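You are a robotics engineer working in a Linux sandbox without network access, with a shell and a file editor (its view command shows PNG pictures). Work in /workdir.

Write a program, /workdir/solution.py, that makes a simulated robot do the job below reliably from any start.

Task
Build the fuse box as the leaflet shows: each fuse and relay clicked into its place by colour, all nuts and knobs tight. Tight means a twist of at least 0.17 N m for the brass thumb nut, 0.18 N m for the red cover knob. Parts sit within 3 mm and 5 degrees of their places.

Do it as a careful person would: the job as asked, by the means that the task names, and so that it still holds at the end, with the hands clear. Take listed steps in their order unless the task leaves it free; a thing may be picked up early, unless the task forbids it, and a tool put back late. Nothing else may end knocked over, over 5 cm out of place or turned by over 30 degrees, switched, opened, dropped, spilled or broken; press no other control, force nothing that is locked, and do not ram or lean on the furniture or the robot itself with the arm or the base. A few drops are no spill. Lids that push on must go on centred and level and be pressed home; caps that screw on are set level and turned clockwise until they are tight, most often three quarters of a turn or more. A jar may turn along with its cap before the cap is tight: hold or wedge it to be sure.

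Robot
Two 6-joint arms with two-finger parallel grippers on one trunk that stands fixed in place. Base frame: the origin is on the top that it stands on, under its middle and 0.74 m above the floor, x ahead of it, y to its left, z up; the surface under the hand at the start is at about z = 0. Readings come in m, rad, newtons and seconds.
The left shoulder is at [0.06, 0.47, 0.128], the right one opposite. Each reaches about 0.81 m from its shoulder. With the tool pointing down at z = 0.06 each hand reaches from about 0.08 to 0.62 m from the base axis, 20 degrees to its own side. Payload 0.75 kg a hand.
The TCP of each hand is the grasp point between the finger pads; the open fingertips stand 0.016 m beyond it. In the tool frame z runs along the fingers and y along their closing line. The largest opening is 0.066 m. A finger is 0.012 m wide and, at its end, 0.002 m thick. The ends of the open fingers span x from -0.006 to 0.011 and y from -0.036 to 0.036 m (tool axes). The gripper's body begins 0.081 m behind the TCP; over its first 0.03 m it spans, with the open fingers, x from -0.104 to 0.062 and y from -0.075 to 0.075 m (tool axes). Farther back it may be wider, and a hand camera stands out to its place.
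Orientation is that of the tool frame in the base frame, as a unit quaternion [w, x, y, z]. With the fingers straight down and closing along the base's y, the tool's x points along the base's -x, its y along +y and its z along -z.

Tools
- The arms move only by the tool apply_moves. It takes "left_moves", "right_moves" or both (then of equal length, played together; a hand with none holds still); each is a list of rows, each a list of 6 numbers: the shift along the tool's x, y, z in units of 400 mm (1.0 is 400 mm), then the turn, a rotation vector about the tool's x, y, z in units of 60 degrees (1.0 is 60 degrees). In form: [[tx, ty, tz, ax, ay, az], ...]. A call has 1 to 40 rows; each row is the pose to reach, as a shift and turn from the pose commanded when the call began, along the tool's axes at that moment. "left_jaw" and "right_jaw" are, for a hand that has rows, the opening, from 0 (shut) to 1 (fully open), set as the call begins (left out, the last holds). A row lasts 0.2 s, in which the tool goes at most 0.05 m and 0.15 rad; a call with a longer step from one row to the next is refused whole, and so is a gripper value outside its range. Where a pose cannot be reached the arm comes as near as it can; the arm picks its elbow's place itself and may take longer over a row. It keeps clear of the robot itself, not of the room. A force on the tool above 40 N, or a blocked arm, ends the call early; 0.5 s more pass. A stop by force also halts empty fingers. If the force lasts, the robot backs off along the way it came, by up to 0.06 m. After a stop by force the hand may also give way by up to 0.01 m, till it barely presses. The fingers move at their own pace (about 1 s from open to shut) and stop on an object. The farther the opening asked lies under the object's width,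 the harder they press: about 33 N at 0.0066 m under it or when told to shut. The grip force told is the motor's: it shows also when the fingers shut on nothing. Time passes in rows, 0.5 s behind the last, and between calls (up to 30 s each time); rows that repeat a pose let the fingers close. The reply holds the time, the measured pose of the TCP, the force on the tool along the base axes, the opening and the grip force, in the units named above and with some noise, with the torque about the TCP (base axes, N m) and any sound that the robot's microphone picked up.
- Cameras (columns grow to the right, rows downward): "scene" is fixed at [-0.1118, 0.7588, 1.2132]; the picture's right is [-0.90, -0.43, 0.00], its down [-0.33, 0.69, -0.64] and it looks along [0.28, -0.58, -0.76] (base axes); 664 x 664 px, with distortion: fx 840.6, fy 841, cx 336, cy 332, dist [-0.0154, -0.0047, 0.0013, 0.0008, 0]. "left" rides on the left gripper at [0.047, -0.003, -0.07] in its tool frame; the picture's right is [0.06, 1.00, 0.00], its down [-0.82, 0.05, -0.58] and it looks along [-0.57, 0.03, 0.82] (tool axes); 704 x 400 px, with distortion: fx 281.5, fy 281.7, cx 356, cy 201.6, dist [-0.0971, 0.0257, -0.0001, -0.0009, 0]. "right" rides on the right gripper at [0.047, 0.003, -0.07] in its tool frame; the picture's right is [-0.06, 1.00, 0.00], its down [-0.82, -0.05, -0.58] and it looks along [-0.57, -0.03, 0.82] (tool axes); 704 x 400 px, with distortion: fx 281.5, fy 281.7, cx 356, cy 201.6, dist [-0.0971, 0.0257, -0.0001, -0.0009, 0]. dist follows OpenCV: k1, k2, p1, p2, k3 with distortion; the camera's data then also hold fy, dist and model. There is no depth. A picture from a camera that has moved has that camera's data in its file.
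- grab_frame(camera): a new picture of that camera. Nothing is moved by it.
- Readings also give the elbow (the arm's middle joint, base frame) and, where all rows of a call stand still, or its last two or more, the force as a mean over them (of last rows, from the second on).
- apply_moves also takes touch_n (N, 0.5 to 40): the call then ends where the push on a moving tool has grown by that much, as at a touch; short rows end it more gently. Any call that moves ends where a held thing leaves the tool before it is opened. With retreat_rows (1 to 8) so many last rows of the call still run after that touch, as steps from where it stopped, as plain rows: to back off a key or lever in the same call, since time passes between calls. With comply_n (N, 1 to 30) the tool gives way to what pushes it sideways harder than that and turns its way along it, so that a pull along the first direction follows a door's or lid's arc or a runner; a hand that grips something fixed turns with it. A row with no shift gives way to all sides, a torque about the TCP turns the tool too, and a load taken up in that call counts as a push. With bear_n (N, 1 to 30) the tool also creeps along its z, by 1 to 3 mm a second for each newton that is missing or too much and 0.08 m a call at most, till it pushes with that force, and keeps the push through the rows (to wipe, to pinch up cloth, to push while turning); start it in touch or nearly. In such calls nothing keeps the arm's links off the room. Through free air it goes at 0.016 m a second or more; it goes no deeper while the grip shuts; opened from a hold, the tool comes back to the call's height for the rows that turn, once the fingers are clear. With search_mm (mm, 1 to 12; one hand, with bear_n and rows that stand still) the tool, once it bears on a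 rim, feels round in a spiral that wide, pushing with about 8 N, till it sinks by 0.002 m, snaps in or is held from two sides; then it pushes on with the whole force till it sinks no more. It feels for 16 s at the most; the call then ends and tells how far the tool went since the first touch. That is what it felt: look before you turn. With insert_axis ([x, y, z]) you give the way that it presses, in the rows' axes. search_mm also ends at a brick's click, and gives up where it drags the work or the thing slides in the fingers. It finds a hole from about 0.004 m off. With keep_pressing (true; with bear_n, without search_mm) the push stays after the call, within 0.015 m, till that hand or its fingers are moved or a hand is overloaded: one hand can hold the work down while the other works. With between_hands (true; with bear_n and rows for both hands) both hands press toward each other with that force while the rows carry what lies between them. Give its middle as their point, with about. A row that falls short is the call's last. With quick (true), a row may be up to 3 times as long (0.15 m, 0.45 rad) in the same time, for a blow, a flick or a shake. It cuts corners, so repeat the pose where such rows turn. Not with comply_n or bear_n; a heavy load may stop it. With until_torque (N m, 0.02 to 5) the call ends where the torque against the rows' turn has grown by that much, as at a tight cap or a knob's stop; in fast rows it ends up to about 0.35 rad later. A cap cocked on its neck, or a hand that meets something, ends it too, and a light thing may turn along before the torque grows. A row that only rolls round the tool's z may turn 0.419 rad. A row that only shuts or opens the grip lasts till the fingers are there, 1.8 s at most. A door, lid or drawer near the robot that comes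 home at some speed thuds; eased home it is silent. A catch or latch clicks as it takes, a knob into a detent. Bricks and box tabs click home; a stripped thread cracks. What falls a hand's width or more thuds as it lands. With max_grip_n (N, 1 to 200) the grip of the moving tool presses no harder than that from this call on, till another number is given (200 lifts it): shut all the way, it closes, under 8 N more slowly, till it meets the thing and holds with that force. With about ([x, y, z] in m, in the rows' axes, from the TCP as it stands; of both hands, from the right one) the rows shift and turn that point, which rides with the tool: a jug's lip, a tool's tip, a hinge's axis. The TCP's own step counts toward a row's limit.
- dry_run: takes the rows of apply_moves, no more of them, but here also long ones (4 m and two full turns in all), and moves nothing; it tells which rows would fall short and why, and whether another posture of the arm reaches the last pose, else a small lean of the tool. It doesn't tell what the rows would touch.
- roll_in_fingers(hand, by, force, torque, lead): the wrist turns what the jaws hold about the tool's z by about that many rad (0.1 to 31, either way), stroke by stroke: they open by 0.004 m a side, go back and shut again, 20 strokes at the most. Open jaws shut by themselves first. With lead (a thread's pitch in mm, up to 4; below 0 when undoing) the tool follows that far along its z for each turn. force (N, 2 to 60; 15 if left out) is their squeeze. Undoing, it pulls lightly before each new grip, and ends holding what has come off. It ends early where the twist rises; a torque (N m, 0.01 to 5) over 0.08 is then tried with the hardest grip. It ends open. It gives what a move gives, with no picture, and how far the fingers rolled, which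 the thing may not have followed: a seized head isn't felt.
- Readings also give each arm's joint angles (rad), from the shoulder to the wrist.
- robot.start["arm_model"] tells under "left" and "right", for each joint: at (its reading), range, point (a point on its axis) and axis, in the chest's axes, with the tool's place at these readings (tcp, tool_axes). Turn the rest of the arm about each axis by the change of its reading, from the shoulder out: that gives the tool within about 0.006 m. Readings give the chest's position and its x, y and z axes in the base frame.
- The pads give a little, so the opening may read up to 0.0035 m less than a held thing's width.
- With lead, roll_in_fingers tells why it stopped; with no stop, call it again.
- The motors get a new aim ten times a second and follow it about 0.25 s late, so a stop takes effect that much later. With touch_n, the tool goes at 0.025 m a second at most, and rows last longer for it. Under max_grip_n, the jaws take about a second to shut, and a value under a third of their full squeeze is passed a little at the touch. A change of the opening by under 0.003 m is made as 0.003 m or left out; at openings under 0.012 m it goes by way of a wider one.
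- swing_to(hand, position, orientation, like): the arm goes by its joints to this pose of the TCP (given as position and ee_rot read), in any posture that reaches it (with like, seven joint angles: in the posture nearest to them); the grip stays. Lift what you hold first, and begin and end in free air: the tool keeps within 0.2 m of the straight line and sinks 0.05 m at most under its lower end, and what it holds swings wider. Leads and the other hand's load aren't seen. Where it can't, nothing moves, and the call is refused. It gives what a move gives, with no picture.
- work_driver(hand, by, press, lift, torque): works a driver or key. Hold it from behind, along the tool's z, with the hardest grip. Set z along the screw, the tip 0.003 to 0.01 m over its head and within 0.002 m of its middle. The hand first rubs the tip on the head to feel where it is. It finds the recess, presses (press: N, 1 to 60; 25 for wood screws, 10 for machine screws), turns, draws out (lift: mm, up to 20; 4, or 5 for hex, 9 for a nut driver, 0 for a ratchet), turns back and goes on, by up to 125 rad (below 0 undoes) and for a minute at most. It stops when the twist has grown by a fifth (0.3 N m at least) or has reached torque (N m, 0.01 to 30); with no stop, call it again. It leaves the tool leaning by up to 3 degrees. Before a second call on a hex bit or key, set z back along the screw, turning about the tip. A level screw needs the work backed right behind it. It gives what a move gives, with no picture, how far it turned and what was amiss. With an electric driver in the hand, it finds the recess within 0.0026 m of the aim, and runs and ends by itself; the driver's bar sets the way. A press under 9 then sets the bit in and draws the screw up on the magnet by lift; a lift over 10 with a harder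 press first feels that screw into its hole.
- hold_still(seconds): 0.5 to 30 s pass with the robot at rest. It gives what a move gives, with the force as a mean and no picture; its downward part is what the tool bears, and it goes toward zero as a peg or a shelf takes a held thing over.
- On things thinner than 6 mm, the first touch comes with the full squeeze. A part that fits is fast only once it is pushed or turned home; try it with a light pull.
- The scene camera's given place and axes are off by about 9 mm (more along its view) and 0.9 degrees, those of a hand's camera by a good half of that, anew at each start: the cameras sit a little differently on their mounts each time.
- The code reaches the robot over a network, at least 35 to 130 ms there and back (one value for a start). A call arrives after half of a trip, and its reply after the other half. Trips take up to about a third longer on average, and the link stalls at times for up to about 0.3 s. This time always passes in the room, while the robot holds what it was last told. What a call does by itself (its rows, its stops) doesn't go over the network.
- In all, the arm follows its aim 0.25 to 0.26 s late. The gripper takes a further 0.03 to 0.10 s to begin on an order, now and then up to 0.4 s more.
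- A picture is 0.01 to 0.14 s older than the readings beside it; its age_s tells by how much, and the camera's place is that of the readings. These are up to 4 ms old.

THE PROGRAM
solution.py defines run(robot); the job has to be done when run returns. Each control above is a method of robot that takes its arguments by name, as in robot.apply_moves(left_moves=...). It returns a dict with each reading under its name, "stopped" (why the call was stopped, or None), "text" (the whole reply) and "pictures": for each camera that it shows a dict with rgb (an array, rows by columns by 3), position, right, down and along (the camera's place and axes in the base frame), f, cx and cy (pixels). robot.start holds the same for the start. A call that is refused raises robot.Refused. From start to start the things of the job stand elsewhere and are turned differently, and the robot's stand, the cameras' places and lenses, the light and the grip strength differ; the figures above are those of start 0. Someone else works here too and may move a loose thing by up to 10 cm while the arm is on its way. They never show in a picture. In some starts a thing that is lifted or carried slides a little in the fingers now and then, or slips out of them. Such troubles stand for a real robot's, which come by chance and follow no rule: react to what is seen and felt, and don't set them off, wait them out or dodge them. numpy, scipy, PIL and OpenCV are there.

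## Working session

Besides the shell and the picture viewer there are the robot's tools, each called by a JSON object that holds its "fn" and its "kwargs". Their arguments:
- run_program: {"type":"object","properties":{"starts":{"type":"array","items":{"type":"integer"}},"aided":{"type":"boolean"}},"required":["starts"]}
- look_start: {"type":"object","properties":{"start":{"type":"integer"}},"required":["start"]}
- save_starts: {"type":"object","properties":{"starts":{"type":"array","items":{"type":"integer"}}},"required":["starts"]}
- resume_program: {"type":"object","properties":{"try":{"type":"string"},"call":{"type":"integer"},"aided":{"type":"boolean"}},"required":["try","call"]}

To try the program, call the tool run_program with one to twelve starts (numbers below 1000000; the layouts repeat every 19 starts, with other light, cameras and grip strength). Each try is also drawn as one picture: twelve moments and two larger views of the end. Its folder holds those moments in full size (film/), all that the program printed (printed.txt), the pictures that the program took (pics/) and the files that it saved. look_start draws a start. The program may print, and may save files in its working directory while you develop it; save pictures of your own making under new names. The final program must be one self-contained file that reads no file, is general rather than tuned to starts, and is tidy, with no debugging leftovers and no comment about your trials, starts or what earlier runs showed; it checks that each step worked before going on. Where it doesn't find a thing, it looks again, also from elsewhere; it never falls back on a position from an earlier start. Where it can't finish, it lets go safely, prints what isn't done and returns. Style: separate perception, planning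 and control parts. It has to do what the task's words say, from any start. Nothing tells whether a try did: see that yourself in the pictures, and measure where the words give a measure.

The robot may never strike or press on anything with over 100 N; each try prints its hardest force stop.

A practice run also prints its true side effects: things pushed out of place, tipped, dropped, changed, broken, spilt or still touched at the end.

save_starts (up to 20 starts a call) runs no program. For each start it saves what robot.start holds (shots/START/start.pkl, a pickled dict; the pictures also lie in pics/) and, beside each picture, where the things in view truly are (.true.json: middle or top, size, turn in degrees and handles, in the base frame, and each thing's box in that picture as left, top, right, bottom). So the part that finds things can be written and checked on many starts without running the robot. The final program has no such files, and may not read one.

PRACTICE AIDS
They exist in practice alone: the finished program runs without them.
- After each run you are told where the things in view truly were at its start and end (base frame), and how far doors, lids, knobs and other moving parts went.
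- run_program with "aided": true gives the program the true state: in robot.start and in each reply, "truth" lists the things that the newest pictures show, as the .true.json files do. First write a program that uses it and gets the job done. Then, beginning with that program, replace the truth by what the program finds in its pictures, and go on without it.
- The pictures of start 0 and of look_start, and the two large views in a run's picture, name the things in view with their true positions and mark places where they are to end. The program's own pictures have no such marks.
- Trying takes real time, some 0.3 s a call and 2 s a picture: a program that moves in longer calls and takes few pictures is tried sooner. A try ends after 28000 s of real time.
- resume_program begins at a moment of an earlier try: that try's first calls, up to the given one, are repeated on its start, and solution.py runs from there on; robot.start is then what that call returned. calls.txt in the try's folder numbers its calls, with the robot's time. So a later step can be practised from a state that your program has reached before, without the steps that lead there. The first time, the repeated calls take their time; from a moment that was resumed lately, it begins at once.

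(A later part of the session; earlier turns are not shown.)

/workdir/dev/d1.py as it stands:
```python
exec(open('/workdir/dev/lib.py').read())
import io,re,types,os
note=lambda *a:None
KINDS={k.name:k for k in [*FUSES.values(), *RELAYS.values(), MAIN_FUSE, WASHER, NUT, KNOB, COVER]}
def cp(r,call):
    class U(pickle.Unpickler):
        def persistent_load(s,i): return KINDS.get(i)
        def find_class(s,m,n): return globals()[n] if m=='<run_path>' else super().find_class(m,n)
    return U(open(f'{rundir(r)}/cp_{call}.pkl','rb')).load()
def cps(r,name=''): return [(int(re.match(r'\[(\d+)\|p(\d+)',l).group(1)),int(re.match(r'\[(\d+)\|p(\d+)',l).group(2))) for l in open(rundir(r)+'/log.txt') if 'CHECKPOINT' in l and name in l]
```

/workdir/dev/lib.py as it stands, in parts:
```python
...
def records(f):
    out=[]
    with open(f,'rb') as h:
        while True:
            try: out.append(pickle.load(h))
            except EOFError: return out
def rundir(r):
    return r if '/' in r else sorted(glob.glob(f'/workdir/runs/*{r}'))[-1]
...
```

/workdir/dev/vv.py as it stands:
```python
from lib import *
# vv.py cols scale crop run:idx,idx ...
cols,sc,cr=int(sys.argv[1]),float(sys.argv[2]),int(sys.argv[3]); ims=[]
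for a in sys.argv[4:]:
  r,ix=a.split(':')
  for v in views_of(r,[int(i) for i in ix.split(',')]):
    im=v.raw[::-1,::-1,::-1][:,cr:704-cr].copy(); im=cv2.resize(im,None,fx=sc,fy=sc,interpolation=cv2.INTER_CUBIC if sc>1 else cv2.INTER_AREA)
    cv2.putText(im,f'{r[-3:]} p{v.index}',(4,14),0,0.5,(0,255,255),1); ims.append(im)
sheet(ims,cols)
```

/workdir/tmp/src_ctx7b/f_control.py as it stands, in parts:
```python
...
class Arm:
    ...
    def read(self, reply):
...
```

{"fn": "run_program", "kwargs": {"starts": [78,79,81,82,84,85,87,88], "aided": true}}

```text
start 78: the program ran to its end; ended at 5262 s after 1991 calls; force stops 8, the hardest at 52 N; side effects: none; picture: runs/018_start78/film.png
truly, at the start (base frame, m): fuse box body middle [0.182, -0.123, 0.039], turned -77.0 degrees; main fuse middle [0.384, 0.112, 0.014], turned -80.0 degrees; flat washer middle [0.356, 0.153, 0.012], turned -78.0 degrees; flat washer middle [0.404, 0.184, 0.007], turned -92.0 degrees; clear cover middle [0.127, 0.221, 0.026], turned -73.0 degrees; red blade fuse middle [0.225, -0.442, 0.022], turned -90.0 degrees; yellow blade fuse middle [0.225, -0.302, 0.022], turned -90.0 degrees; green blade fuse middle [0.225, -0.498, 0.022], turned -90.0 degrees; orange blade fuse middle [0.225, -0.358, 0.022], turned -90.0 degrees; yellow blade fuse middle [0.225, -0.386, 0.022], turned -90.0 degrees; red blade fuse middle [0.225, -0.33, 0.022], turned -90.0 degrees; orange blade fuse middle [0.225, -0.47, 0.022], turned -90.0 degrees; green blade fuse middle [0.225, -0.414, 0.022], turned -90.0 degrees; grey power relay middle [0.295, -0.429, 0.024], turned -90.0 degrees; blue power relay middle [0.295, -0.313, 0.024], turned -90.0 degrees; blue power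 relay middle [0.295, -0.487, 0.024], turned -90.0 degrees
truly, at the end (base frame, m): fuse box body middle [0.182, -0.121, 0.039], turned -77.0 degrees; main fuse middle [0.384, 0.112, 0.014], turned -80.0 degrees; flat washer middle [0.356, 0.153, 0.012], turned -78.0 degrees; flat washer middle [0.404, 0.184, 0.007], turned -92.0 degrees; clear cover middle [0.149, -0.129, 0.056], turned -77.0 degrees; red blade fuse middle [0.225, -0.442, 0.022], turned -90.0 degrees; yellow blade fuse middle [0.225, -0.302, 0.022], turned -90.0 degrees; green blade fuse middle [0.225, -0.498, 0.022], turned -90.0 degrees; orange blade fuse middle [0.146, -0.382, 0.017], turned 65.0 degrees; yellow blade fuse middle [0.225, -0.386, 0.022], turned -90.0 degrees; red blade fuse middle [0.225, -0.33, 0.022], turned -90.0 degrees; orange blade fuse middle [0.225, -0.47, 0.022], turned -90.0 degrees; green blade fuse middle [0.024, -0.323, 0.005], turned 125.0 degrees; grey power relay middle [0.295, -0.429, 0.024], turned -90.0 degrees; blue power relay middle [0.295, -0.487, 0.024], turned -90.0 degrees; white power relay middle [0.213, -0.254, 0.014], turned -77.0 degrees
part 9 (white relay): let fall on purpose
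part 9 (white relay): the fingers had no room round it
part 9 (white relay): stopped in row 5 (right hand): the force on the tool passed its limit at 50 N (the readings are from after the stop); the commanded pose is now the measured one
part 9 (white relay): stopped in row 32 (right hand): the force on the tool passed its limit at 48 N (the readings are from after the stop); the commanded pose is now the measured one
part 9 (white relay): stopped in row 30 (right hand): the force on the tool passed its limit at 40 N (the readings are from after the stop); the commanded pose is now the measured one
part 12 (green fuse): let fall on purpose
part 12 (green fuse): the fingers missed the green fuse
part 12 (green fuse): stopped in row 17 (right hand): the force on the tool passed its limit at 46 N (the readings are from after the stop); the commanded pose is now the measured one
part 12 (green fuse): the green fuse is not where it was
part 12 (green fuse): the green fuse was not found
part 13 (orange fuse): let fall on purpose
part 13 (orange fuse): stopped in row 7 (right hand): the force on the tool passed its limit at 52 N (the readings are from after the stop); the commanded pose is now the measured one
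part 13 (orange fuse): the fingers had no room round it
part 13 (orange fuse): the orange fuse was not found
part 13 (orange fuse): the fingers missed the orange fuse
part 18 (cover): let fall on purpose
part 19 (red knob): let fall on purpose
part 19 (red knob): it does not stay upright
part 19 (red knob): it does not stay upright
part 19 (red knob): it does not stay upright
part 19 (red knob): it does not stay upright
part 20 (red knob): it does not stay upright
part 20 (red knob): it does not stay upright
part 20 (red knob): it does not stay upright
part 20 (red knob): it does not stay upright
part 20 (red knob): it does not stay upright
9:FAIL 12:FAIL 13:FAIL 18:112s 19:FAIL 20:FAIL

start 79: the program ran to its end; ended at 2082 s after 826 calls; force stops 5, the hardest at 64 N; side effects: none; picture: runs/018_start79/film.png
truly, at the start (base frame, m): fuse box body middle [0.33, -0.132, 0.039], turned -101.0 degrees; main fuse middle [0.385, 0.059, 0.014], turned -92.0 degrees; flat washer middle [0.358, 0.095, 0.007], turned -89.0 degrees; flat washer middle [0.397, 0.096, 0.007], turned -87.0 degrees; clear cover middle [0.197, 0.176, 0.026], turned -85.0 degrees; red blade fuse middle [0.225, -0.492, 0.022], turned -90.0 degrees; yellow blade fuse middle [0.225, -0.352, 0.022], turned -90.0 degrees; green blade fuse middle [0.225, -0.548, 0.022], turned -90.0 degrees; orange blade fuse middle [0.225, -0.408, 0.022], turned -90.0 degrees; yellow blade fuse middle [0.225, -0.436, 0.022], turned -90.0 degrees; red blade fuse middle [0.225, -0.38, 0.022], turned -90.0 degrees; orange blade fuse middle [0.225, -0.52, 0.022], turned -90.0 degrees; green blade fuse middle [0.225, -0.464, 0.022], turned -90.0 degrees; grey power relay middle [0.295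, -0.479, 0.024], turned -90.0 degrees; blue power relay middle [0.295, -0.363, 0.024], turned -90.0 degrees; blue power relay middle [0.295, -0.537, 0.024], turned -90.0 degrees
truly, at the end (base frame, m): fuse box body middle [0.321, -0.132, 0.039], turned -98.0 degrees; main fuse middle [0.385, 0.059, 0.014], turned -92.0 degrees; flat washer middle [0.358, 0.095, 0.007], turned -89.0 degrees; flat washer middle [0.397, 0.096, 0.007], turned -87.0 degrees; clear cover middle [0.288, -0.126, 0.056], turned -98.0 degrees; red blade fuse middle [0.225, -0.492, 0.022], turned -90.0 degrees; yellow blade fuse middle [0.225, -0.352, 0.022], turned -90.0 degrees; green blade fuse middle [0.225, -0.548, 0.022], turned -90.0 degrees; yellow blade fuse middle [0.224, -0.436, 0.022], turned -91.0 degrees; red blade fuse middle [0.225, -0.38, 0.022], turned -91.0 degrees; orange blade fuse middle [0.225, -0.52, 0.022], turned -90.0 degrees; green blade fuse middle [0.271, -0.077, 0.03], turned 82.0 degrees; grey power relay middle [0.295, -0.479, 0.024], turned -90.0 degrees; blue power relay middle [0.295, -0.363, 0.024], turned -90.0 degrees; blue power relay middle [0.295, -0.537, 0.024], turned -90.0 degrees; white power relay middle [0.415, -0.354, 0.011], turned 86.0 degrees
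part 9 (white relay): let fall on purpose
part 9 (white relay): the white relay is out of reach
part 9 (white relay): the white relay is out of reach
part 9 (white relay): the white relay is out of reach
part 9 (white relay): the white relay is out of reach
part 12 (green fuse): let fall on purpose
part 12 (green fuse): stopped in row 3 (right hand): the force on the tool passed its limit at 40 N (the readings are from after the stop); the commanded pose is now the measured one
part 13 (orange fuse): let fall on purpose
part 13 (orange fuse): stopped in row 5 (right hand): the force on the tool passed its limit at 55 N (the readings are from after the stop); the commanded pose is now the measured one
part 13 (orange fuse): stopped in row 8 (right hand): the force on the tool passed its limit at 64 N (the readings are from after the stop); the commanded pose is now the measured one
part 13 (orange fuse): stopped in row 1 (right hand): the force on the tool passed its limit at 40 N (the readings are from after the stop); the commanded pose is now the measured one
part 13 (orange fuse): stopped in row 3 (right hand): the force on the tool passed its limit at 41 N (the readings are from after the stop); the commanded pose is now the measured one
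part 18 (cover): let fall on purpose
part 19 (red knob): the red knob is not where it was
part 19 (red knob): let fall on purpose
part 20 (red knob): let fall on purpose
9:FAIL 12:361s 13:FAIL 18:93s 19:362s 20:296s

start 81: the program ran to its end; ended at 5722 s after 1991 calls; force stops 0; side effects: none; picture: runs/018_start81/film.png
truly, at the start (base frame, m): fuse box body middle [0.22, -0.151, 0.039], turned -97.0 degrees; main fuse middle [0.378, 0.078, 0.014], turned -88.0 degrees; flat washer middle [0.349, 0.155, 0.007], turned -93.0 degrees; flat washer middle [0.414, 0.13, 0.007], turned -89.0 degrees; clear cover middle [0.192, 0.201, 0.026], turned -105.0 degrees; red blade fuse middle [0.225, -0.492, 0.022], turned -90.0 degrees; yellow blade fuse middle [0.225, -0.352, 0.022], turned -90.0 degrees; green blade fuse middle [0.225, -0.548, 0.022], turned -90.0 degrees; orange blade fuse middle [0.225, -0.408, 0.022], turned -90.0 degrees; yellow blade fuse middle [0.225, -0.436, 0.022], turned -90.0 degrees; red blade fuse middle [0.225, -0.38, 0.022], turned -90.0 degrees; orange blade fuse middle [0.225, -0.52, 0.022], turned -90.0 degrees; green blade fuse middle [0.225, -0.464, 0.022], turned -90.0 degrees; grey power relay middle [0.295, -0.479, 0.024], turned -90.0 degrees; blue power relay middle [0.295, -0.363, 0.024], turned -90.0 degrees; blue power relay middle [0.295, -0.537, 0.024], turned -90.0 degrees
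truly, at the end (base frame, m): fuse box body middle [0.22, -0.152, 0.039], turned -97.0 degrees; main fuse middle [0.378, 0.078, 0.014], turned -88.0 degrees; flat washer middle [0.349, 0.155, 0.007], turned -93.0 degrees; flat washer middle [0.414, 0.13, 0.007], turned -89.0 degrees; clear cover middle [0.187, -0.149, 0.056], turned -97.0 degrees; red blade fuse middle [0.225, -0.492, 0.022], turned -90.0 degrees; yellow blade fuse middle [0.224, -0.351, 0.022], turned -90.0 degrees; green blade fuse middle [0.225, -0.548, 0.022], turned -90.0 degrees; orange blade fuse middle [0.167, -0.113, 0.03], turned 83.0 degrees; yellow blade fuse middle [0.225, -0.436, 0.022], turned -91.0 degrees; red blade fuse middle [0.225, -0.38, 0.022], turned -92.0 degrees; orange blade fuse middle [0.225, -0.52, 0.022], turned -90.0 degrees; green blade fuse middle [0.169, -0.098, 0.03], turned -97.0 degrees; grey power relay middle [0.295, -0.479, 0.024], turned -90.0 degrees; blue power relay middle [0.295, -0.363, 0.024], turned -90.0 degrees; blue power relay middle [0.295, -0.537, 0.024], turned -90.0 degrees
part 9 (white relay): let fall on purpose
part 12 (green fuse): let fall on purpose
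part 12 (green fuse): it does not stay upright
part 13 (orange fuse): let fall on purpose
part 13 (orange fuse): it does not stay upright
part 18 (cover): let fall on purpose
part 19 (red knob): let fall on purpose
part 19 (red knob): it does not stay upright
part 19 (red knob): it does not stay upright
part 19 (red knob): it does not stay upright
part 19 (red knob): it does not stay upright
part 20 (red knob): it does not stay upright
part 20 (red knob): it does not stay upright
part 20 (red knob): it does not stay upright
part 20 (red knob): it does not stay upright
part 20 (red knob): it does not stay upright
9:285s 12:573s 13:616s 18:93s 19:FAIL 20:FAIL

start 82: the program ran to its end; ended at 1462 s after 1277 calls; force stops 2, the hardest at 47 N; side effects: none; picture: runs/018_start82/film.png
truly, at the start (base frame, m): fuse box body middle [0.327, -0.153, 0.039], turned -93.0 degrees; main fuse middle [0.38, 0.06, 0.014], turned -90.0 degrees; flat washer middle [0.36, 0.101, 0.012], turned -101.0 degrees; flat washer middle [0.412, 0.13, 0.007], turned -92.0 degrees; clear cover middle [0.195, 0.195, 0.026], turned -70.0 degrees; red blade fuse middle [0.225, -0.492, 0.022], turned -90.0 degrees; yellow blade fuse middle [0.225, -0.352, 0.022], turned -90.0 degrees; green blade fuse middle [0.225, -0.548, 0.022], turned -90.0 degrees; orange blade fuse middle [0.225, -0.408, 0.022], turned -90.0 degrees; yellow blade fuse middle [0.225, -0.436, 0.022], turned -90.0 degrees; red blade fuse middle [0.225, -0.38, 0.022], turned -90.0 degrees; orange blade fuse middle [0.225, -0.52, 0.022], turned -90.0 degrees; green blade fuse middle [0.225, -0.464, 0.022], turned -90.0 degrees; grey power relay middle [0.295, -0.479, 0.024], turned -90.0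 degrees; blue power relay middle [0.295, -0.363, 0.024], turned -90.0 degrees; blue power relay middle [0.295, -0.537, 0.024], turned -90.0 degrees
truly, at the end (base frame, m): fuse box body middle [0.327, -0.153, 0.039], turned -93.0 degrees; main fuse middle [0.38, 0.06, 0.014], turned -90.0 degrees; flat washer middle [0.36, 0.101, 0.012], turned -101.0 degrees; flat washer middle [0.412, 0.13, 0.007], turned -92.0 degrees; clear cover middle [0.195, 0.195, 0.026], turned -70.0 degrees; red blade fuse middle [0.225, -0.492, 0.022], turned -90.0 degrees; yellow blade fuse middle [0.225, -0.352, 0.022], turned -90.0 degrees; green blade fuse middle [0.225, -0.548, 0.022], turned -90.0 degrees; orange blade fuse middle [0.225, -0.408, 0.022], turned -90.0 degrees; yellow blade fuse middle [0.225, -0.436, 0.022], turned -90.0 degrees; red blade fuse middle [0.225, -0.38, 0.022], turned -90.0 degrees; orange blade fuse middle [0.225, -0.52, 0.022], turned -90.0 degrees; green blade fuse middle [0.225, -0.464, 0.022], turned -90.0 degrees; grey power relay middle [0.295, -0.479, 0.024], turned -90.0 degrees; blue power relay middle [0.295, -0.363, 0.024], turned -90.0 degrees; blue power relay middle [0.295, -0.537, 0.024], turned -90.0 degrees
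part 9 (white relay): let fall on purpose
part 9 (white relay): the fingers missed the white relay
part 9 (white relay): the fingers missed the white relay
part 9 (white relay): the fingers missed the white relay
part 9 (white relay): the white relay was not found
part 12 (green fuse): the green fuse is not where it was
part 12 (green fuse): the green fuse was not found
part 12 (green fuse): the green fuse was not found
part 12 (green fuse): the green fuse was not found
part 12 (green fuse): the green fuse was not found
part 13 (orange fuse): the orange fuse is not where it was
part 13 (orange fuse): the orange fuse was not found
part 13 (orange fuse): the orange fuse was not found
part 13 (orange fuse): the orange fuse was not found
part 13 (orange fuse): the orange fuse was not found
part 18 (cover): the cover is not where it was
part 18 (cover): stopped in row 2 (right hand): the arm was blocked (arm near the robot's body); the commanded pose is now the measured one
part 18 (cover): the fingers missed the cover
part 18 (cover): the cover is not where it was
part 18 (cover): the fingers missed the cover
9:FAIL 12:FAIL 13:FAIL 18:FAIL

start 84: the program ran to its end; ended at 2060 s after 755 calls; force stops 1, the hardest at 41 N; side effects: none; picture: runs/018_start84/film.png
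truly, at the start (base frame, m): fuse box body middle [0.329, -0.138, 0.039], turned -77.0 degrees; main fuse middle [0.38, 0.06, 0.014], turned -90.0 degrees; flat washer middle [0.368, 0.098, 0.007], turned -80.0 degrees; flat washer middle [0.402, 0.115, 0.016], turned -90.0 degrees; clear cover middle [0.196, 0.165, 0.026], turned -99.0 degrees; red blade fuse middle [0.225, -0.492, 0.022], turned -90.0 degrees; yellow blade fuse middle [0.225, -0.352, 0.022], turned -90.0 degrees; green blade fuse middle [0.225, -0.548, 0.022], turned -90.0 degrees; orange blade fuse middle [0.225, -0.408, 0.022], turned -90.0 degrees; yellow blade fuse middle [0.225, -0.436, 0.022], turned -90.0 degrees; red blade fuse middle [0.225, -0.38, 0.022], turned -90.0 degrees; orange blade fuse middle [0.225, -0.52, 0.022], turned -90.0 degrees; green blade fuse middle [0.225, -0.464, 0.022], turned -90.0 degrees; grey power relay middle [0.295, -0.479, 0.024], turned -90.0 degrees; blue power relay middle [0.295, -0.363, 0.024], turned -90.0 degrees; blue power relay middle [0.295, -0.537, 0.024], turned -90.0 degrees
truly, at the end (base frame, m): fuse box body middle [0.326, -0.141, 0.039], turned -78.0 degrees; main fuse middle [0.308, -0.218, 0.041], turned 102.0 degrees; flat washer middle [0.282, -0.223, 0.04], turned 125.0 degrees; flat washer middle [0.402, 0.115, 0.016], turned -90.0 degrees; clear cover middle [0.195, 0.165, 0.026], turned -100.0 degrees; red blade fuse middle [0.225, -0.492, 0.022], turned -90.0 degrees; yellow blade fuse middle [0.257, -0.092, 0.03], turned 102.0 degrees; green blade fuse middle [0.225, -0.548, 0.022], turned -90.0 degrees; orange blade fuse middle [0.225, -0.408, 0.022], turned -90.0 degrees; yellow blade fuse middle [0.225, -0.436,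 0.022], turned -90.0 degrees; red blade fuse middle [0.254, -0.078, 0.03], turned 102.0 degrees; orange blade fuse middle [0.225, -0.52, 0.022], turned -90.0 degrees; green blade fuse middle [0.225, -0.464, 0.022], turned -90.0 degrees; grey power relay middle [0.412, -0.268, 0.011], turned -139.0 degrees; blue power relay middle [0.295, -0.363, 0.024], turned -90.0 degrees; blue power relay middle [0.295, -0.537, 0.024], turned -90.0 degrees
part 1 (main fuse): let fall on purpose
part 2 (washer): the washer is not where it was
part 2 (washer): let fall on purpose
part 4 (brass nut): let fall on purpose
part 6 (grey relay): let fall on purpose
part 6 (grey relay): the grey relay is out of reach
part 6 (grey relay): the grey relay is out of reach
part 6 (grey relay): the grey relay is out of reach
part 6 (grey relay): the grey relay is out of reach
part 10 (red fuse): let fall on purpose
part 11 (yellow fuse): let fall on purpose
part 11 (yellow fuse): stopped in row 4 (right hand): the force on the tool passed its limit at 41 N (the readings are from after the stop); the commanded pose is now the measured one
1:313s 2:219s 4:397s 6:FAIL 10:225s 11:624s

start 85: the program ran to its end; ended at 4874 s after 1633 calls; force stops 0; side effects: none; picture: runs/018_start85/film.png
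truly, at the start (base frame, m): fuse box body middle [0.242, -0.075, 0.039], turned -80.0 degrees; main fuse middle [0.376, 0.168, 0.014], turned -88.0 degrees; flat washer middle [0.358, 0.215, 0.016], turned -90.0 degrees; flat washer middle [0.402, 0.215, 0.016], turned -90.0 degrees; clear cover middle [0.208, 0.225, 0.026], turned -84.0 degrees; red blade fuse middle [0.225, -0.392, 0.022], turned -90.0 degrees; yellow blade fuse middle [0.225, -0.252, 0.022], turned -90.0 degrees; green blade fuse middle [0.225, -0.448, 0.022], turned -90.0 degrees; orange blade fuse middle [0.225, -0.308, 0.022], turned -90.0 degrees; yellow blade fuse middle [0.225, -0.336, 0.022], turned -90.0 degrees; red blade fuse middle [0.225, -0.28, 0.022], turned -90.0 degrees; orange blade fuse middle [0.225, -0.42, 0.022], turned -90.0 degrees; green blade fuse middle [0.225, -0.364, 0.022], turned -90.0 degrees; grey power relay middle [0.295, -0.379, 0.024], turned -90.0 degrees; blue power relay middle [0.295, -0.263, 0.024], turned -90.0 degrees; blue power relay middle [0.295, -0.437, 0.024], turned -90.0 degrees
truly, at the end (base frame, m): fuse box body middle [0.242, -0.076, 0.039], turned -80.0 degrees; main fuse middle [0.376, 0.168, 0.014], turned -88.0 degrees; flat washer middle [0.358, 0.215, 0.016], turned -90.0 degrees; flat washer middle [0.402, 0.215, 0.016], turned -90.0 degrees; clear cover middle [0.209, -0.081, 0.056], turned -80.0 degrees; red blade fuse middle [0.225, -0.392, 0.022], turned -90.0 degrees; yellow blade fuse middle [0.224, -0.251, 0.022], turned -90.0 degrees; green blade fuse middle [0.177, -0.039, 0.03], turned -80.0 degrees; orange blade fuse middle [0.21, -0.453, 0.021], turned -159.0 degrees; yellow blade fuse middle [0.225, -0.336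, 0.022], turned -90.0 degrees; red blade fuse middle [0.225, -0.28, 0.022], turned -90.0 degrees; orange blade fuse middle [0.179, -0.054, 0.03], turned -80.0 degrees; grey power relay middle [0.295, -0.379, 0.024], turned -90.0 degrees; blue power relay middle [0.295, -0.263, 0.024], turned -90.0 degrees; blue power relay middle [0.295, -0.437, 0.024], turned -90.0 degrees; white power relay middle [0.238, -0.1, 0.032], turned -80.0 degrees
part 9 (white relay): let fall on purpose
part 12 (green fuse): let fall on purpose
part 13 (orange fuse): let fall on purpose
part 18 (cover): let fall on purpose
part 19 (red knob): let fall on purpose
part 19 (red knob): it does not stay upright
part 19 (red knob): it does not stay upright
part 19 (red knob): it does not stay upright
part 19 (red knob): it does not stay upright
part 20 (red knob): it does not stay upright
part 20 (red knob): it does not stay upright
part 20 (red knob): it does not stay upright
part 20 (red knob): it does not stay upright
part 20 (red knob): it does not stay upright
9:280s 12:201s 13:198s 18:93s 19:FAIL 20:FAIL

start 87: the program ran to its end; ended at 2843 s after 1095 calls; force stops 0; side effects: none; picture: runs/018_start87/film.png
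truly, at the start (base frame, m): fuse box body middle [0.213, -0.139, 0.039], turned -102.0 degrees; main fuse middle [0.375, 0.079, 0.014], turned -88.0 degrees; flat washer middle [0.354, 0.127, 0.012], turned -98.0 degrees; flat washer middle [0.402, 0.115, 0.016], turned -90.0 degrees; clear cover middle [0.152, 0.156, 0.026], turned -82.0 degrees; red blade fuse middle [0.225, -0.492, 0.022], turned -90.0 degrees; yellow blade fuse middle [0.225, -0.352, 0.022], turned -90.0 degrees; green blade fuse middle [0.225, -0.548, 0.022], turned -90.0 degrees; orange blade fuse middle [0.225, -0.408, 0.022], turned -90.0 degrees; yellow blade fuse middle [0.225, -0.436, 0.022], turned -90.0 degrees; red blade fuse middle [0.225, -0.38, 0.022], turned -90.0 degrees; orange blade fuse middle [0.225, -0.52, 0.022], turned -90.0 degrees; green blade fuse middle [0.225, -0.464, 0.022], turned -90.0 degrees; grey power relay middle [0.295, -0.479, 0.024], turned -90.0 degrees; blue power relay middle [0.295, -0.363, 0.024], turned -90.0 degrees; blue power relay middle [0.295, -0.537, 0.024], turned -90.0 degrees
truly, at the end (base frame, m): fuse box body middle [0.212, -0.138, 0.039], turned -103.0 degrees; main fuse middle [0.375, 0.079, 0.014], turned -88.0 degrees; flat washer middle [0.354, 0.127, 0.012], turned -98.0 degrees; flat washer middle [0.402, 0.115, 0.016], turned -90.0 degrees; clear cover middle [0.179, -0.131, 0.056], turned -102.0 degrees; red blade fuse middle [0.225, -0.492, 0.022], turned -90.0 degrees; yellow blade fuse middle [0.225, -0.352, 0.022], turned -90.0 degrees; green blade fuse middle [0.225, -0.548, 0.022], turned -90.0 degrees; orange blade fuse middle [0.163, -0.094, 0.03], turned 77.0 degrees; yellow blade fuse middle [0.225, -0.436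, 0.022], turned -90.0 degrees; red blade fuse middle [0.225, -0.38, 0.022], turned -90.0 degrees; orange blade fuse middle [0.225, -0.52, 0.022], turned -90.0 degrees; green blade fuse middle [0.166, -0.079, 0.03], turned -103.0 degrees; grey power relay middle [0.295, -0.479, 0.024], turned -90.0 degrees; blue power relay middle [0.295, -0.363, 0.024], turned -90.0 degrees; blue power relay middle [0.295, -0.537, 0.024], turned -90.0 degrees
part 9 (white relay): let fall on purpose
part 12 (green fuse): let fall on purpose
part 13 (orange fuse): let fall on purpose
part 13 (orange fuse): the fingers had no room round it
part 13 (orange fuse): it does not stay upright
part 13 (orange fuse): it does not stay upright
part 18 (cover): the fingers missed the cover
part 18 (cover): let fall on purpose
part 19 (red knob): let fall on purpose
part 20 (red knob): let fall on purpose
part 20 (red knob): the fingers missed the red knob
part 20 (red knob): stopped in row 2 (right hand): the held thing left the tool; the commanded pose is now the measured one
9:175s 12:354s 13:1268s 18:136s 19:268s 20:486s

start 88: the program ran to its end; ended at 1956 s after 744 calls; force stops 4, the hardest at 61 N; side effects: none; picture: runs/018_start88/film.png
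truly, at the start (base frame, m): fuse box body middle [0.23, -0.068, 0.039], turned -81.0 degrees; main fuse middle [0.385, 0.123, 0.014], turned -100.0 degrees; flat washer middle [0.358, 0.165, 0.016], turned -90.0 degrees; flat washer middle [0.402, 0.165, 0.016], turned -90.0 degrees; clear cover middle [0.137, 0.225, 0.026], turned -111.0 degrees; red blade fuse middle [0.225, -0.442, 0.022], turned -90.0 degrees; yellow blade fuse middle [0.225, -0.302, 0.022], turned -90.0 degrees; green blade fuse middle [0.225, -0.498, 0.022], turned -90.0 degrees; orange blade fuse middle [0.225, -0.358, 0.022], turned -90.0 degrees; yellow blade fuse middle [0.225, -0.386, 0.022], turned -90.0 degrees; red blade fuse middle [0.225, -0.33, 0.022], turned -90.0 degrees; orange blade fuse middle [0.225, -0.47, 0.022], turned -90.0 degrees; green blade fuse middle [0.225, -0.414, 0.022], turned -90.0 degrees; grey power relay middle [0.295, -0.429, 0.024], turned -90.0 degrees; blue power relay middle [0.295, -0.313, 0.024], turned -90.0 degrees; blue power relay middle [0.295, -0.487, 0.024], turned -90.0 degrees
truly, at the end (base frame, m): fuse box body middle [0.223, -0.073, 0.039], turned -83.0 degrees; main fuse middle [0.198, -0.148, 0.041], turned -84.0 degrees; flat washer middle [0.366, 0.16, 0.015], turned -94.0 degrees; clear cover middle [0.137, 0.225, 0.026], turned -111.0 degrees; red blade fuse middle [0.226, -0.442, 0.022], turned -87.0 degrees; yellow blade fuse middle [0.158, -0.018, 0.03], turned -83.0 degrees; green blade fuse middle [0.225, -0.497, 0.022], turned -90.0 degrees; orange blade fuse middle [0.225, -0.358, 0.022], turned -90.0 degrees; yellow blade fuse middle [0.225, -0.386, 0.022], turned -90.0 degrees; red blade fuse middle [0.208, -0.547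, 0.005], turned -91.0 degrees; orange blade fuse middle [0.225, -0.47, 0.022], turned -90.0 degrees; green blade fuse middle [0.225, -0.414, 0.022], turned -90.0 degrees; grey power relay middle [0.206, -0.002, 0.032], turned 97.0 degrees; blue power relay middle [0.295, -0.313, 0.024], turned -90.0 degrees; blue power relay middle [0.295, -0.487, 0.024], turned -86.0 degrees; white power relay middle [0.295, -0.371, 0.024], turned -90.0 degrees
part 1 (main fuse): let fall on purpose
part 2 (washer): let fall on purpose
part 4 (brass nut): the brass nut is not where it was
part 4 (brass nut): let fall on purpose
part 6 (grey relay): let fall on purpose
solution.py:1468: RuntimeWarning: invalid value encountered in arccos
  slant = abs(wrapped(tilt_of(pose), np.pi / 2)) if kind.round else np.arccos(abs(pose[2, :3]).max())
part 10 (red fuse): let fall on purpose
part 10 (red fuse): stopped in row 14 (right hand): the force on the tool passed its limit at 44 N (the readings are from after the stop); the commanded pose is now the measured one
part 10 (red fuse): the red fuse is not where it was
part 10 (red fuse): the fingers missed the red fuse
part 10 (red fuse): stopped in row 5 (right hand): the force on the tool passed its limit at 40 N (the readings are from after the stop); the commanded pose is now the measured one
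part 11 (yellow fuse): let fall on purpose
1:435s 2:166s 4:423s 6:240s 10:FAIL 11:120s
```

```bash
cd /workdir; head -42 runs/018_start82/log.txt | grep -v "discovered\|brass\|red knob\|washer" | cut -c1-190
```

```text
[8|p3|9s] right mount [ 2.98  2.99 -7.05  5.56 -0.32  3.4 ] [ 49.73   6.82 -78.02]
[10|p4|14s] sight right box [ 290.2 -158.3   -1.5   -1.1   -0.4  -95.1] 234 0.89 chi 0.07
[12|p5|21s] sight right box [ 296.7 -151.8    0.2   -0.7    0.6  -95.7] 234 0.98 chi 0.26
[14|p6|26s] sight right box [ 301.  -154.4    0.2    0.2   -0.1  -93. ] 239 0.92 chi 0.37
[16|p7|30s] sight right box [ 300.3 -154.4    0.4   -0.2    0.3  -93.2] 233 1.0 chi 0.44
[18|p8|34s] sight right box [ 302.  -155.1    0.3    0.2   -0.   -93.4] 238 0.96 chi 0.46
[20|p9|40s] sight right rack [ 264.7 -453.3   -0.    -0.2   -0.1  -90.6] 294 0.91 chi 0.44
[22|p10|47s] sight right rack [ 264.7 -452.9   -0.3    0.     0.3  -90.5] 262 0.9 chi 0.49
[24|p11|51s] sight right rack [ 265.1 -452.9   -0.2   -0.2    0.3  -90.7] 224 0.81 chi 0.53
[26|p12|58s] sight right rack [ 265.1 -453.1    0.2   -0.1    0.   -90.7] 235 0.86 chi 0.52
[26|p12|58s] ['yellow fuse', 'red fuse', 'orange fuse', 'yellow fuse', 'green fuse', 'red fuse', 'orange fuse', 'green fuse', 'blue relay', 'white relay', 'grey relay', 'blue relay']
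[33|p15|69s] left mount [-0.03  1.73  1.36 -0.81  1.32 -8.72] [ 44.41  -2.16 -69.13]
[35|p16|74s] sight left box [ 306.2 -140.6   -5.     2.3    2.9  -92.4] 251 0.93 chi 0.49
[37|p17|78s] sight left box [ 298.5 -154.     0.     0.    -0.1  -93.2] 236 0.88 chi 0.63
[39|p18|82s] sight left box [ 300.1 -155.1    0.4   -0.7    0.1  -93.4] 250 0.99 chi 0.75
[41|p19|88s] sight left cover [202.4 191.9  -0.1   0.2   0.1 109.4] 146 0.96 chi 0.74
[43|p20|95s] sight left cover [202.5 190.4   0.9  -0.1  -0.4 -70.6] 142 1.0 chi 0.79
[46|p21|108s] sight left cover [201.5 190.9  -0.1  -0.5   0.  -70.6] 141 0.99 chi 0.81
[48|p22|116s] sight left tray [384.9 154.6   0.1   0.6   2.1 -90.1] 143 0.86 chi 0.82
[50|p23|126s] sight left tray [386.1 157.8  -2.1  -0.9   0.4 -90.3] 147 0.78 chi 0.87
[52|p24|133s] sight left tray [385.1 159.7  -2.4  -0.5  -0.5 -90.5] 104 0.83 chi 0.89
[54|p25|142s] sight left tray [384.2 158.2  -2.8  -0.2   0.2 -90.2] 143 0.87 chi 0.87
[56|p26|148s] sight left tray [384.6 158.4  -1.   -0.5   0.2 -90.2] 124 0.93 chi 0.86
[56|p26|148s] main fuse [385.1  58.6   5.5   0.    0.   -0.3]
[56|p26|148s] CHECKPOINT 56 part 9 (white relay)
[56|p26|148s] STEP part 9 (white relay) right 0.0 180.0
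[59|p27|187s] locate white relay [ 299.9 -423.3   16.     0.     0.   -90.6] [-0.63  1.35  0.05] 29 0.46
[59|p27|187s]   room 15.0
[61|p27|192s]     settled 0 [0.49 0.34 0.49] [0. 0. 0. 0. 0. 0. 0. 0. 0. 0. 0. 0.]
```

```bash
cd /workdir; cat > dev/l2.sh <<'E'
#!/bin/sh
# l2.sh RUN from to : compact recovery log
awk -F'[][|]' -v a=$2 -v b=$3 '$2+0>=a && $2+0<=b' /workdir/runs/$1/log.txt | grep -av "settled\|CHECKPOINT\|find box\|look over\|   < apply_moves stopped\|  box \|dipped\|stroke\|  nut " | sed 's/  */ /g; s/\[ /[/g; s/(the readings are.*//; s/\([0-9][0-9]\)\.[0-9]*/\1/g' | cut -c1-${4:-130}
E
chmod +x dev/l2.sh; dev/l2.sh 018_start82 60 150
```

```text
[63|p27|194s] grasp white relay tips [-0.13 -0.75 -0.17] w 0.027 26
[67|p27|203s] SABOTAGE [317 -261 98 0.2 0. 87]
[67|p27|203s] SETBACK part 9 (white relay) let fall on purpose
[78|p31|226s] discovered white relay [371 -304 11] [-1. -0. 0.] 240 0.9 195
[84|p34|259s] discovered white relay [370 -303 10] [-1. 0. 0.01] 247 0.87 187
[88|p36|285s] locate white relay [367 -316 11 0.8 90 75] [-0.11 0.11 0.51] 126 0.94
[88|p36|285s] RIGHTING [-1. 0.01 -0. ] right -105 10 0.038
[88|p36|285s] room 2.4
[92|p36|293s] grasp white relay tips [0.41 -0.12 -0.27] w 0.027 25
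[95|p36|303s] laid white relay [412 -556 12 0.3 -90 -29] lean 10 [5.2, -0.9, 6.2]
[104|p39|322s] discovered white relay [401 -550 11] [-1. -0. 0.01] 278 0.97 259
[104|p39|322s] discovered white relay [422 -560 10] [-1. 0. -0.] 90 0.31 9
[110|p42|352s] discovered white relay [401 -550 10] [-1. -0. 0.01] 247 0.87 187
[115|p44|386s] locate white relay [412 -556 11 -1. 88 148] [-0.04 0.21 0.99] 114 0.85
[115|p44|386s] RIGHTING [-1. -0.01 0.03] right 149 40 0.038
[115|p44|386s] room 3.0
[123|p44|399s] grasp white relay tips [1.58 -0.06 0.38] w 0.027 26
[127|p44|416s] laid white relay [400 -550 11 -0.2 -0.1 -30] lean -50 [3.3, -1.0, -0.5]
[136|p47|429s] discovered white relay [399 -550 23] [0.01 0.01 1. ] 185 0.97 175
[142|p50|460s] discovered white relay [399 -550 23] [0.01 -0. 1. ] 167 0.93 145
[142|p50|460s] STEP part 9 (white relay) right 0.0 180
[144|p51|483s] locate white relay [399 -551 11 -0. -0. 152] [0.06 -0.36 -0. ] 26 0.43
[144|p51|483s] room 48
```

```bash
cd /workdir; dev/l2.sh 018_start82 145 260 | head -24; python3 dev/vv.py 3 0.5 0 018_start82:51,52,53,56,59,60 2>&1 | tail -3
```

```text
[156|p51|503s] grasp white relay tips [-9.73 -37 42] w 0.0 20
[157|p51|504s] SETBACK part 9 (white relay) the fingers missed the white relay
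[184|p62|556s] discovered white relay [321 -513 26] [1. -0. -0.] 98 0.38 14
[197|p68|600s] discovered white relay [226 -473 42] [0.04 -0.35 0.94] 116 0.97 90
[203|p71|607s] discovered white relay [230 -418 31] [-0.4 0.05 0.92] 140 0.72 47
[203|p71|607s] discovered white relay [203 -547 30] [0. -1. 0.] 149 0.42 26
[203|p71|607s] discovered white relay [111 -535 43] [-0.71 0.56 0.42] 119 0.5 25
[208|p73|628s] locate white relay [233 -429 19 2.4 24 -179] [-1.56 -9.9 0.17] 70 0.54
[208|p73|628s] RIGHTING [-0.42 0.04 0.91] right 91 40 0.032
[208|p73|628s] room 4.8
[220|p73|646s] grasp white relay tips [33 -85 211] w 0.0 20
[221|p73|648s] SETBACK part 9 (white relay) the fingers missed the white relay
[233|p77|663s] discovered white relay [280 -476 62] [-0.54 0.2 0.82] 109 0.55 29
[233|p77|663s] discovered white relay [238 -393 27] [-1. -0. 0.] 83 0.28 5
[241|p80|694s] discovered white relay [400 -551 23] [0.08 0.02 1. ] 145 0.85 92
[241|p80|694s] STEP part 9 (white relay) right 0.0 180
[243|p81|709s] locate white relay [400 -550 10 0. 0. 151] [0.36 -0.2 0.03] 47 0.66
[243|p81|709s] room 48
[256|p81|725s] grasp white relay tips [-134 132 118] w 0.0 20
[257|p81|727s] SETBACK part 9 (white relay) the fingers missed the white relay
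```

View /workdir/tmp/a.png

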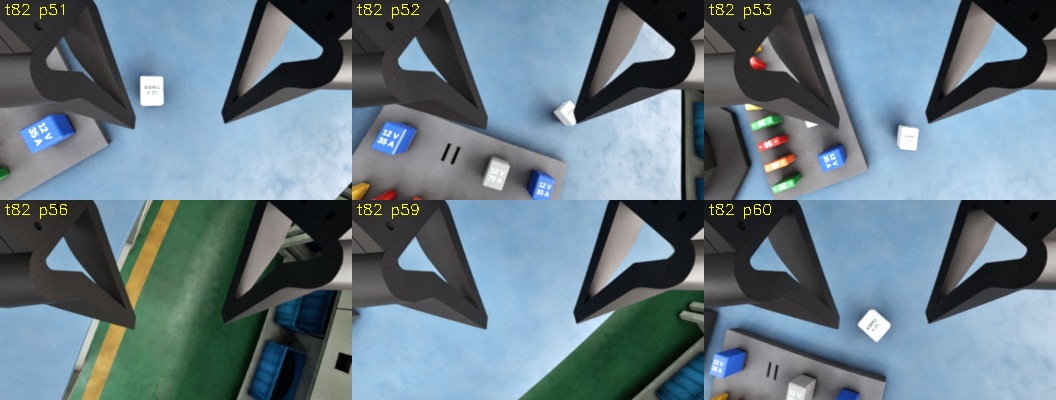

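```bash
cd /workdir; cat > tmp/t.py <<'E'
exec(open('/workdir/dev/d1.py').read())
for m in records(rundir('018_start82')+'/moves.pkl'):
    if 128<m['call']<165: print(m['call'],m['n'],m['miss']*1000,m['goal'],m['got'])
E
python3 tmp/t.py | cut -c1-170; grep -a "REFUSED" runs/018_start82/log.txt | head -3 | cut -c1-250; sed -n '131p;144p;160p' runs/018_start82/calls.txt | cut -c1-200; sed -n 26,68p src/e_arm.py
```

```text
129 7 [ 1.28 -0.08  0.05 -1.22 -4.67  1.71] [-0.01 -0.27  2.57  1.71 -0.38 -1.31] [-0.01 -0.27  2.57  1.69 -0.38 -1.29]
131 18 [  -5.12   -4.18   -6.05 -277.4    69.74  338.97] [-0.27  0.05  1.88  3.36 -1.19 -1.46] [-0.13  0.06  1.88  3.06 -1.19 -1.55]
133 15 [   1.99  -14.93   -2.38 -283.99   47.51  214.95] [-0.22  0.06  1.87  3.17 -1.38 -3.09] [-0.08  0.07  1.89  2.87 -1.36 -3.06]
135 16 [   -9.31    22.67     0.87  -285.12  -260.1  -1443.41] [-0.22  0.    1.94  2.98 -1.17 -4.76] [-0.05  0.06  1.9   2.8  -1.35 -3.06]
137 18 [  -13.07     4.15    -0.85  -315.52  -293.75 -1558.81] [-0.3   0.08  1.95  3.17 -1.09 -5.09] [-0.07  0.04  2.07  2.72 -1.06 -3.06]
139 8 [   37.19    -8.27    -8.38  -315.2   -293.33 -1564.34] [-0.23  0.01  2.05  3.17 -1.07 -3.1 ] [-0.02  0.14  1.96  2.73 -1.08 -1.09]
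141 8 [    7.87   -47.22     3.45  -320.05  -289.85 -1563.73] [-0.19  0.1   1.93  3.18 -1.1  -1.14] [-0.11  0.14  1.92  2.73 -1.09  0.73]
143 7 [    4.74   -19.42     2.    -316.59  -297.28 -1561.37] [-0.22 -0.01  2.11  3.11 -0.86  0.34] [-0.    0.18  1.96  2.58 -1.17  2.4 ]
145 17 [   -3.24   -25.12    21.66  -661.74  -425.66 -2304.6 ] [-0.24  0.1   2.02  3.17 -1.    0.29] [-0.03  0.29  1.81  2.67 -1.43  3.06]
146 22 [   -3.53   -25.71    44.06  -666.38  -417.44 -2315.44] [-0.24  0.14  2.05  3.17 -0.93  0.29] [-0.04  0.29  1.8   2.67 -1.44  3.06]
158 5 [  0.65  -0.15 -11.35  -0.98 -23.81 -12.12] [-0.1   0.3   1.7   2.75 -1.53  3.03] [-0.1   0.31  1.73  2.75 -1.48  3.06]
160 17 [  94.89 -305.95  -76.15 -271.81  -15.72 -535.14] [ 0.94  0.21  1.43  3.18 -1.75  3.2 ] [ 0.16  0.13  1.86  2.88 -1.51  3.06]
162 15 [  80.17 -313.27  -71.01 -273.92  -13.89 -529.49] [ 0.98  0.15  1.51  2.98 -1.64  2.36] [ 0.2   0.06  1.96  2.69 -1.39  2.27]
164 15 [  68.47 -459.97  -78.57 -263.95  180.51  -43.01] [ 0.89  0.21  1.43  3.37 -1.66  4.03] [-0.23  0.15  1.86  2.83 -1.52  3.06]
[957|p392|1182s] REFUSED swing_to it found no way there; nothing moved
[1167|p482|1312s] REFUSED swing_to it found no way there; nothing moved
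[1174|p485|1318s] REFUSED swing_to it found no way there; nothing moved
131 424.3 s apply_moves
144 482.7 s grab_frame
160 507.6 s apply_moves
    def forward(self, joints):
        """The tool's pose as it would be read, and its Jacobian."""
        pose, axes, pivots = np.eye(4), [], []
        for axis, pivot, angle in zip(self.axes, self.pivots, joints - self.rest):
            axes.append(pose[:3, :3] @ axis)
            pivots.append(pose[:3, :3] @ pivot + pose[:3, 3])
            rotation = cv2.Rodrigues(axis * angle)[0]
            pose = pose @ frame(pivot - rotation @ pivot, rotation)
        pose = pose @ self.tool
        return pose, np.hstack([np.cross(axes, origin(pose) - pivots), axes]).T

    def truly(self, joints, errors=None):
        """The tool's true pose, and its Jacobian."""
        errors = self.errors if errors is None else errors
        levers = self.forward(joints)[1][2]
        pose, jacobian = self.forward(joints + errors[:6] + np.r_[0, errors[6:10], 0] * levers)
        return pose @ twist(errors[10:]), jacobian

    def refined(self, joints, read_pose):
        """The coarse joint readings, sharpened by the reading of the tool's pose."""
        pose, jacobian = self.forward(joints)
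        weights = np.repeat([5.0, 0.8], 3)
        rows = np.vstack([jacobian * weights[:, None], np.eye(6)])
        misses = np.r_[gap(pose, read_pose) * weights, np.zeros(6)]
        return joints + np.linalg.lstsq(rows, misses, rcond=None)[0]

    def bearing(self, position):
        return np.arctan2(position[1] - self.shoulder[1], position[0] - self.shoulder[0])

    def wound_heading(self, hand):
        """The hand's heading, counted without passing the wrist's end stop."""
        bearing = self.bearing(origin(hand))
        return bearing + wrapped(heading_of(hand) - bearing)

    def swivel(self, start, goal):
        return self.wound_heading(goal) - self.wound_heading(start)

    def between(self, start, goal, share):
        """A pose on the straight way, turning the way round that the wrist can."""
        swivel = self.swivel(start, goal)
        pose = between(start, frame(origin(goal), (turn(Z, -swivel) @ goal)[:3, :3]), share)
        return frame(origin(pose), (turn(Z, swivel * share) @ pose)[:3, :3])
```

```bash
cd /workdir; for s in 85 81; do n=$(grep -a "CHECKPOINT.*part 19" runs/018_start$s/log.txt | head -1 | sed 's/\[\([0-9]*\).*/\1/'); dev/l2.sh 018_start$s $n $((n+175)) | grep -v "room\|locate" | head -24; echo; done
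```

```text
[331|p88|920s] seated? cover [-0.1 -0. -0.4 0.1 -0.1 -0.1] 79 [0.85, 0.21, 0.31, 0.28, 0.24]
[331|p88|920s] DONE part 18 (cover)
[331|p88|920s] STEP part 19 (red knob) left 0.0 0.0
[337|p89|934s] grasp red knob tips [0.51 0. -0.01] w 0.0246 33
[341|p89|943s] SABOTAGE [300 208 63 -0.4 0.3 -81]
[341|p89|943s] SETBACK part 19 (red knob) let fall on purpose
[354|p93|976s] discovered red knob [281 207 7.82] [0. 0. -1.] 269 0.98 259
[354|p93|976s] discovered red knob [393 176 28] [-0.89 -0.04 -0.46] 90 0.46 16
[354|p93|976s] discovered red knob [362 168 18] [1. 0. 0.] 68 0.37 8
[354|p93|976s] discovered red knob [401 171 19 ] [1. -0. 0.] 69 0.29 6
[360|p96|997s] discovered red knob [282 207 8.17] [0. -0. -1.] 249 0.88 194
[365|p98|1024s] RIGHTING [0.01 -0.01 -1. ] left -61 30 0.035
[370|p98|1038s] grasp red knob tips [-0.16 -0.09 0.85] w 0.0244 33
[373|p98|1048s] laid red knob [264 189 18 -0.1 114 -0.2] lean -34 [-0.2, -0.8, 1.2]
[382|p101|1068s] discovered red knob [286 185 7.56] [0. -0.01 -1. ] 267 0.95 241
[382|p101|1068s] discovered red knob [357 167 14] [-0.95 -0.09 -0.31] 121 0.51 27
[388|p104|1089s] discovered red knob [287 185 7.96] [-0.01 -0.02 -1. ] 246 0.87 185
[392|p106|1110s] RIGHTING [-0. -0.01 -1. ] left -63 30 0.035
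[398|p106|1121s] grasp red knob tips [-0.78 -0.21 1.88] w 0.0245 32
[401|p106|1131s] laid red knob [263 188 18 -0.2 114 -0.4] lean -34 [-0.2, -0.9, 0.0]
[410|p109|1151s] discovered red knob [280 181 7.93] [-0. -0.01 -1. ] 262 0.93 228
[410|p109|1151s] discovered red knob [356 166 18] [1. -0. -0.] 84 0.4 13
[410|p109|1151s] discovered red knob [358 167 3.48] [-0.21 -0.36 0.91] 76 0.47 7
[416|p112|1172s] discovered red knob [280 181 8.07] [-0.01 0.01 -1. ] 258 0.91 215

[625|p172|1715s] seated? cover [-0.3 -0.1 -0.7 -0.4 0.2 -0.2] 91 [0.96, 0.09, 0.2, 0.41, 0.25]
[625|p172|1715s] DONE part 18 (cover)
[625|p172|1715s] STEP part 19 (red knob) left 0.0 0.0
[632|p173|1733s] grasp red knob tips [0.16 0.39 0.27] w 0.0245 32
[636|p173|1742s] SABOTAGE [257 53 79 -0.2 0.4 -96]
[636|p173|1742s] SETBACK part 19 (red knob) let fall on purpose
[649|p177|1775s] discovered red knob [232 68 6.82] [0. 0. -1.] 261 0.95 237
[649|p177|1775s] discovered red knob [360 77 18] [1. 0. -0.] 89 0.38 13
[655|p180|1796s] discovered red knob [232 68 7.58] [0. -0.01 -1. ] 272 0.96 251
[660|p182|1814s] RIGHTING [0. -0.01 -1. ] left 90 -30 0.035
[672|p182|1833s] grasp red knob tips [2.43 1.95 1.31] w 0.0245 33
[675|p182|1844s] laid red knob [276 189 18 0.1 -114 -0.2] lean 33 [-0.3, 0.9, 2.5]
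[684|p185|1864s] discovered red knob [256 195 7.23] [-0.02 0. -1. ] 258 0.91 216
[684|p185|1864s] discovered red knob [362 76 17] [1. -0. -0.] 104 0.38 15
[690|p188|1880s] discovered red knob [256 195 7.81] [-0. -0.01 -1. ] 271 0.95 246
[694|p190|1900s] RIGHTING [0. -0.01 -1. ] left -117 30 0.035
[703|p190|1915s] grasp red knob tips [0.95 -0.69 0.96] w 0.0245 32
[706|p190|1926s] laid red knob [264 189 18 0.3 114 0.1] lean -34 [-1.3, -2.8, 4.0]
[715|p193|1946s] discovered red knob [288 190 6.85] [0. -0. -1.] 266 0.94 237
[715|p193|1946s] discovered red knob [360 75 13] [-0.78 0.08 -0.62] 109 0.45 19
[721|p196|1965s] discovered red knob [288 189 7.52] [0. -0. -1.] 271 0.96 249
[725|p198|1987s] RIGHTING [0. 0. -1.] left -82 30 0.035
[730|p198|1999s] grasp red knob tips [0.16 -0.45 0.5 ] w 0.0245 32
[733|p198|2009s] laid red knob [264 188 18 -0.4 114 -0.4] lean -34 [-0.9, -0.7, -0.2]
```

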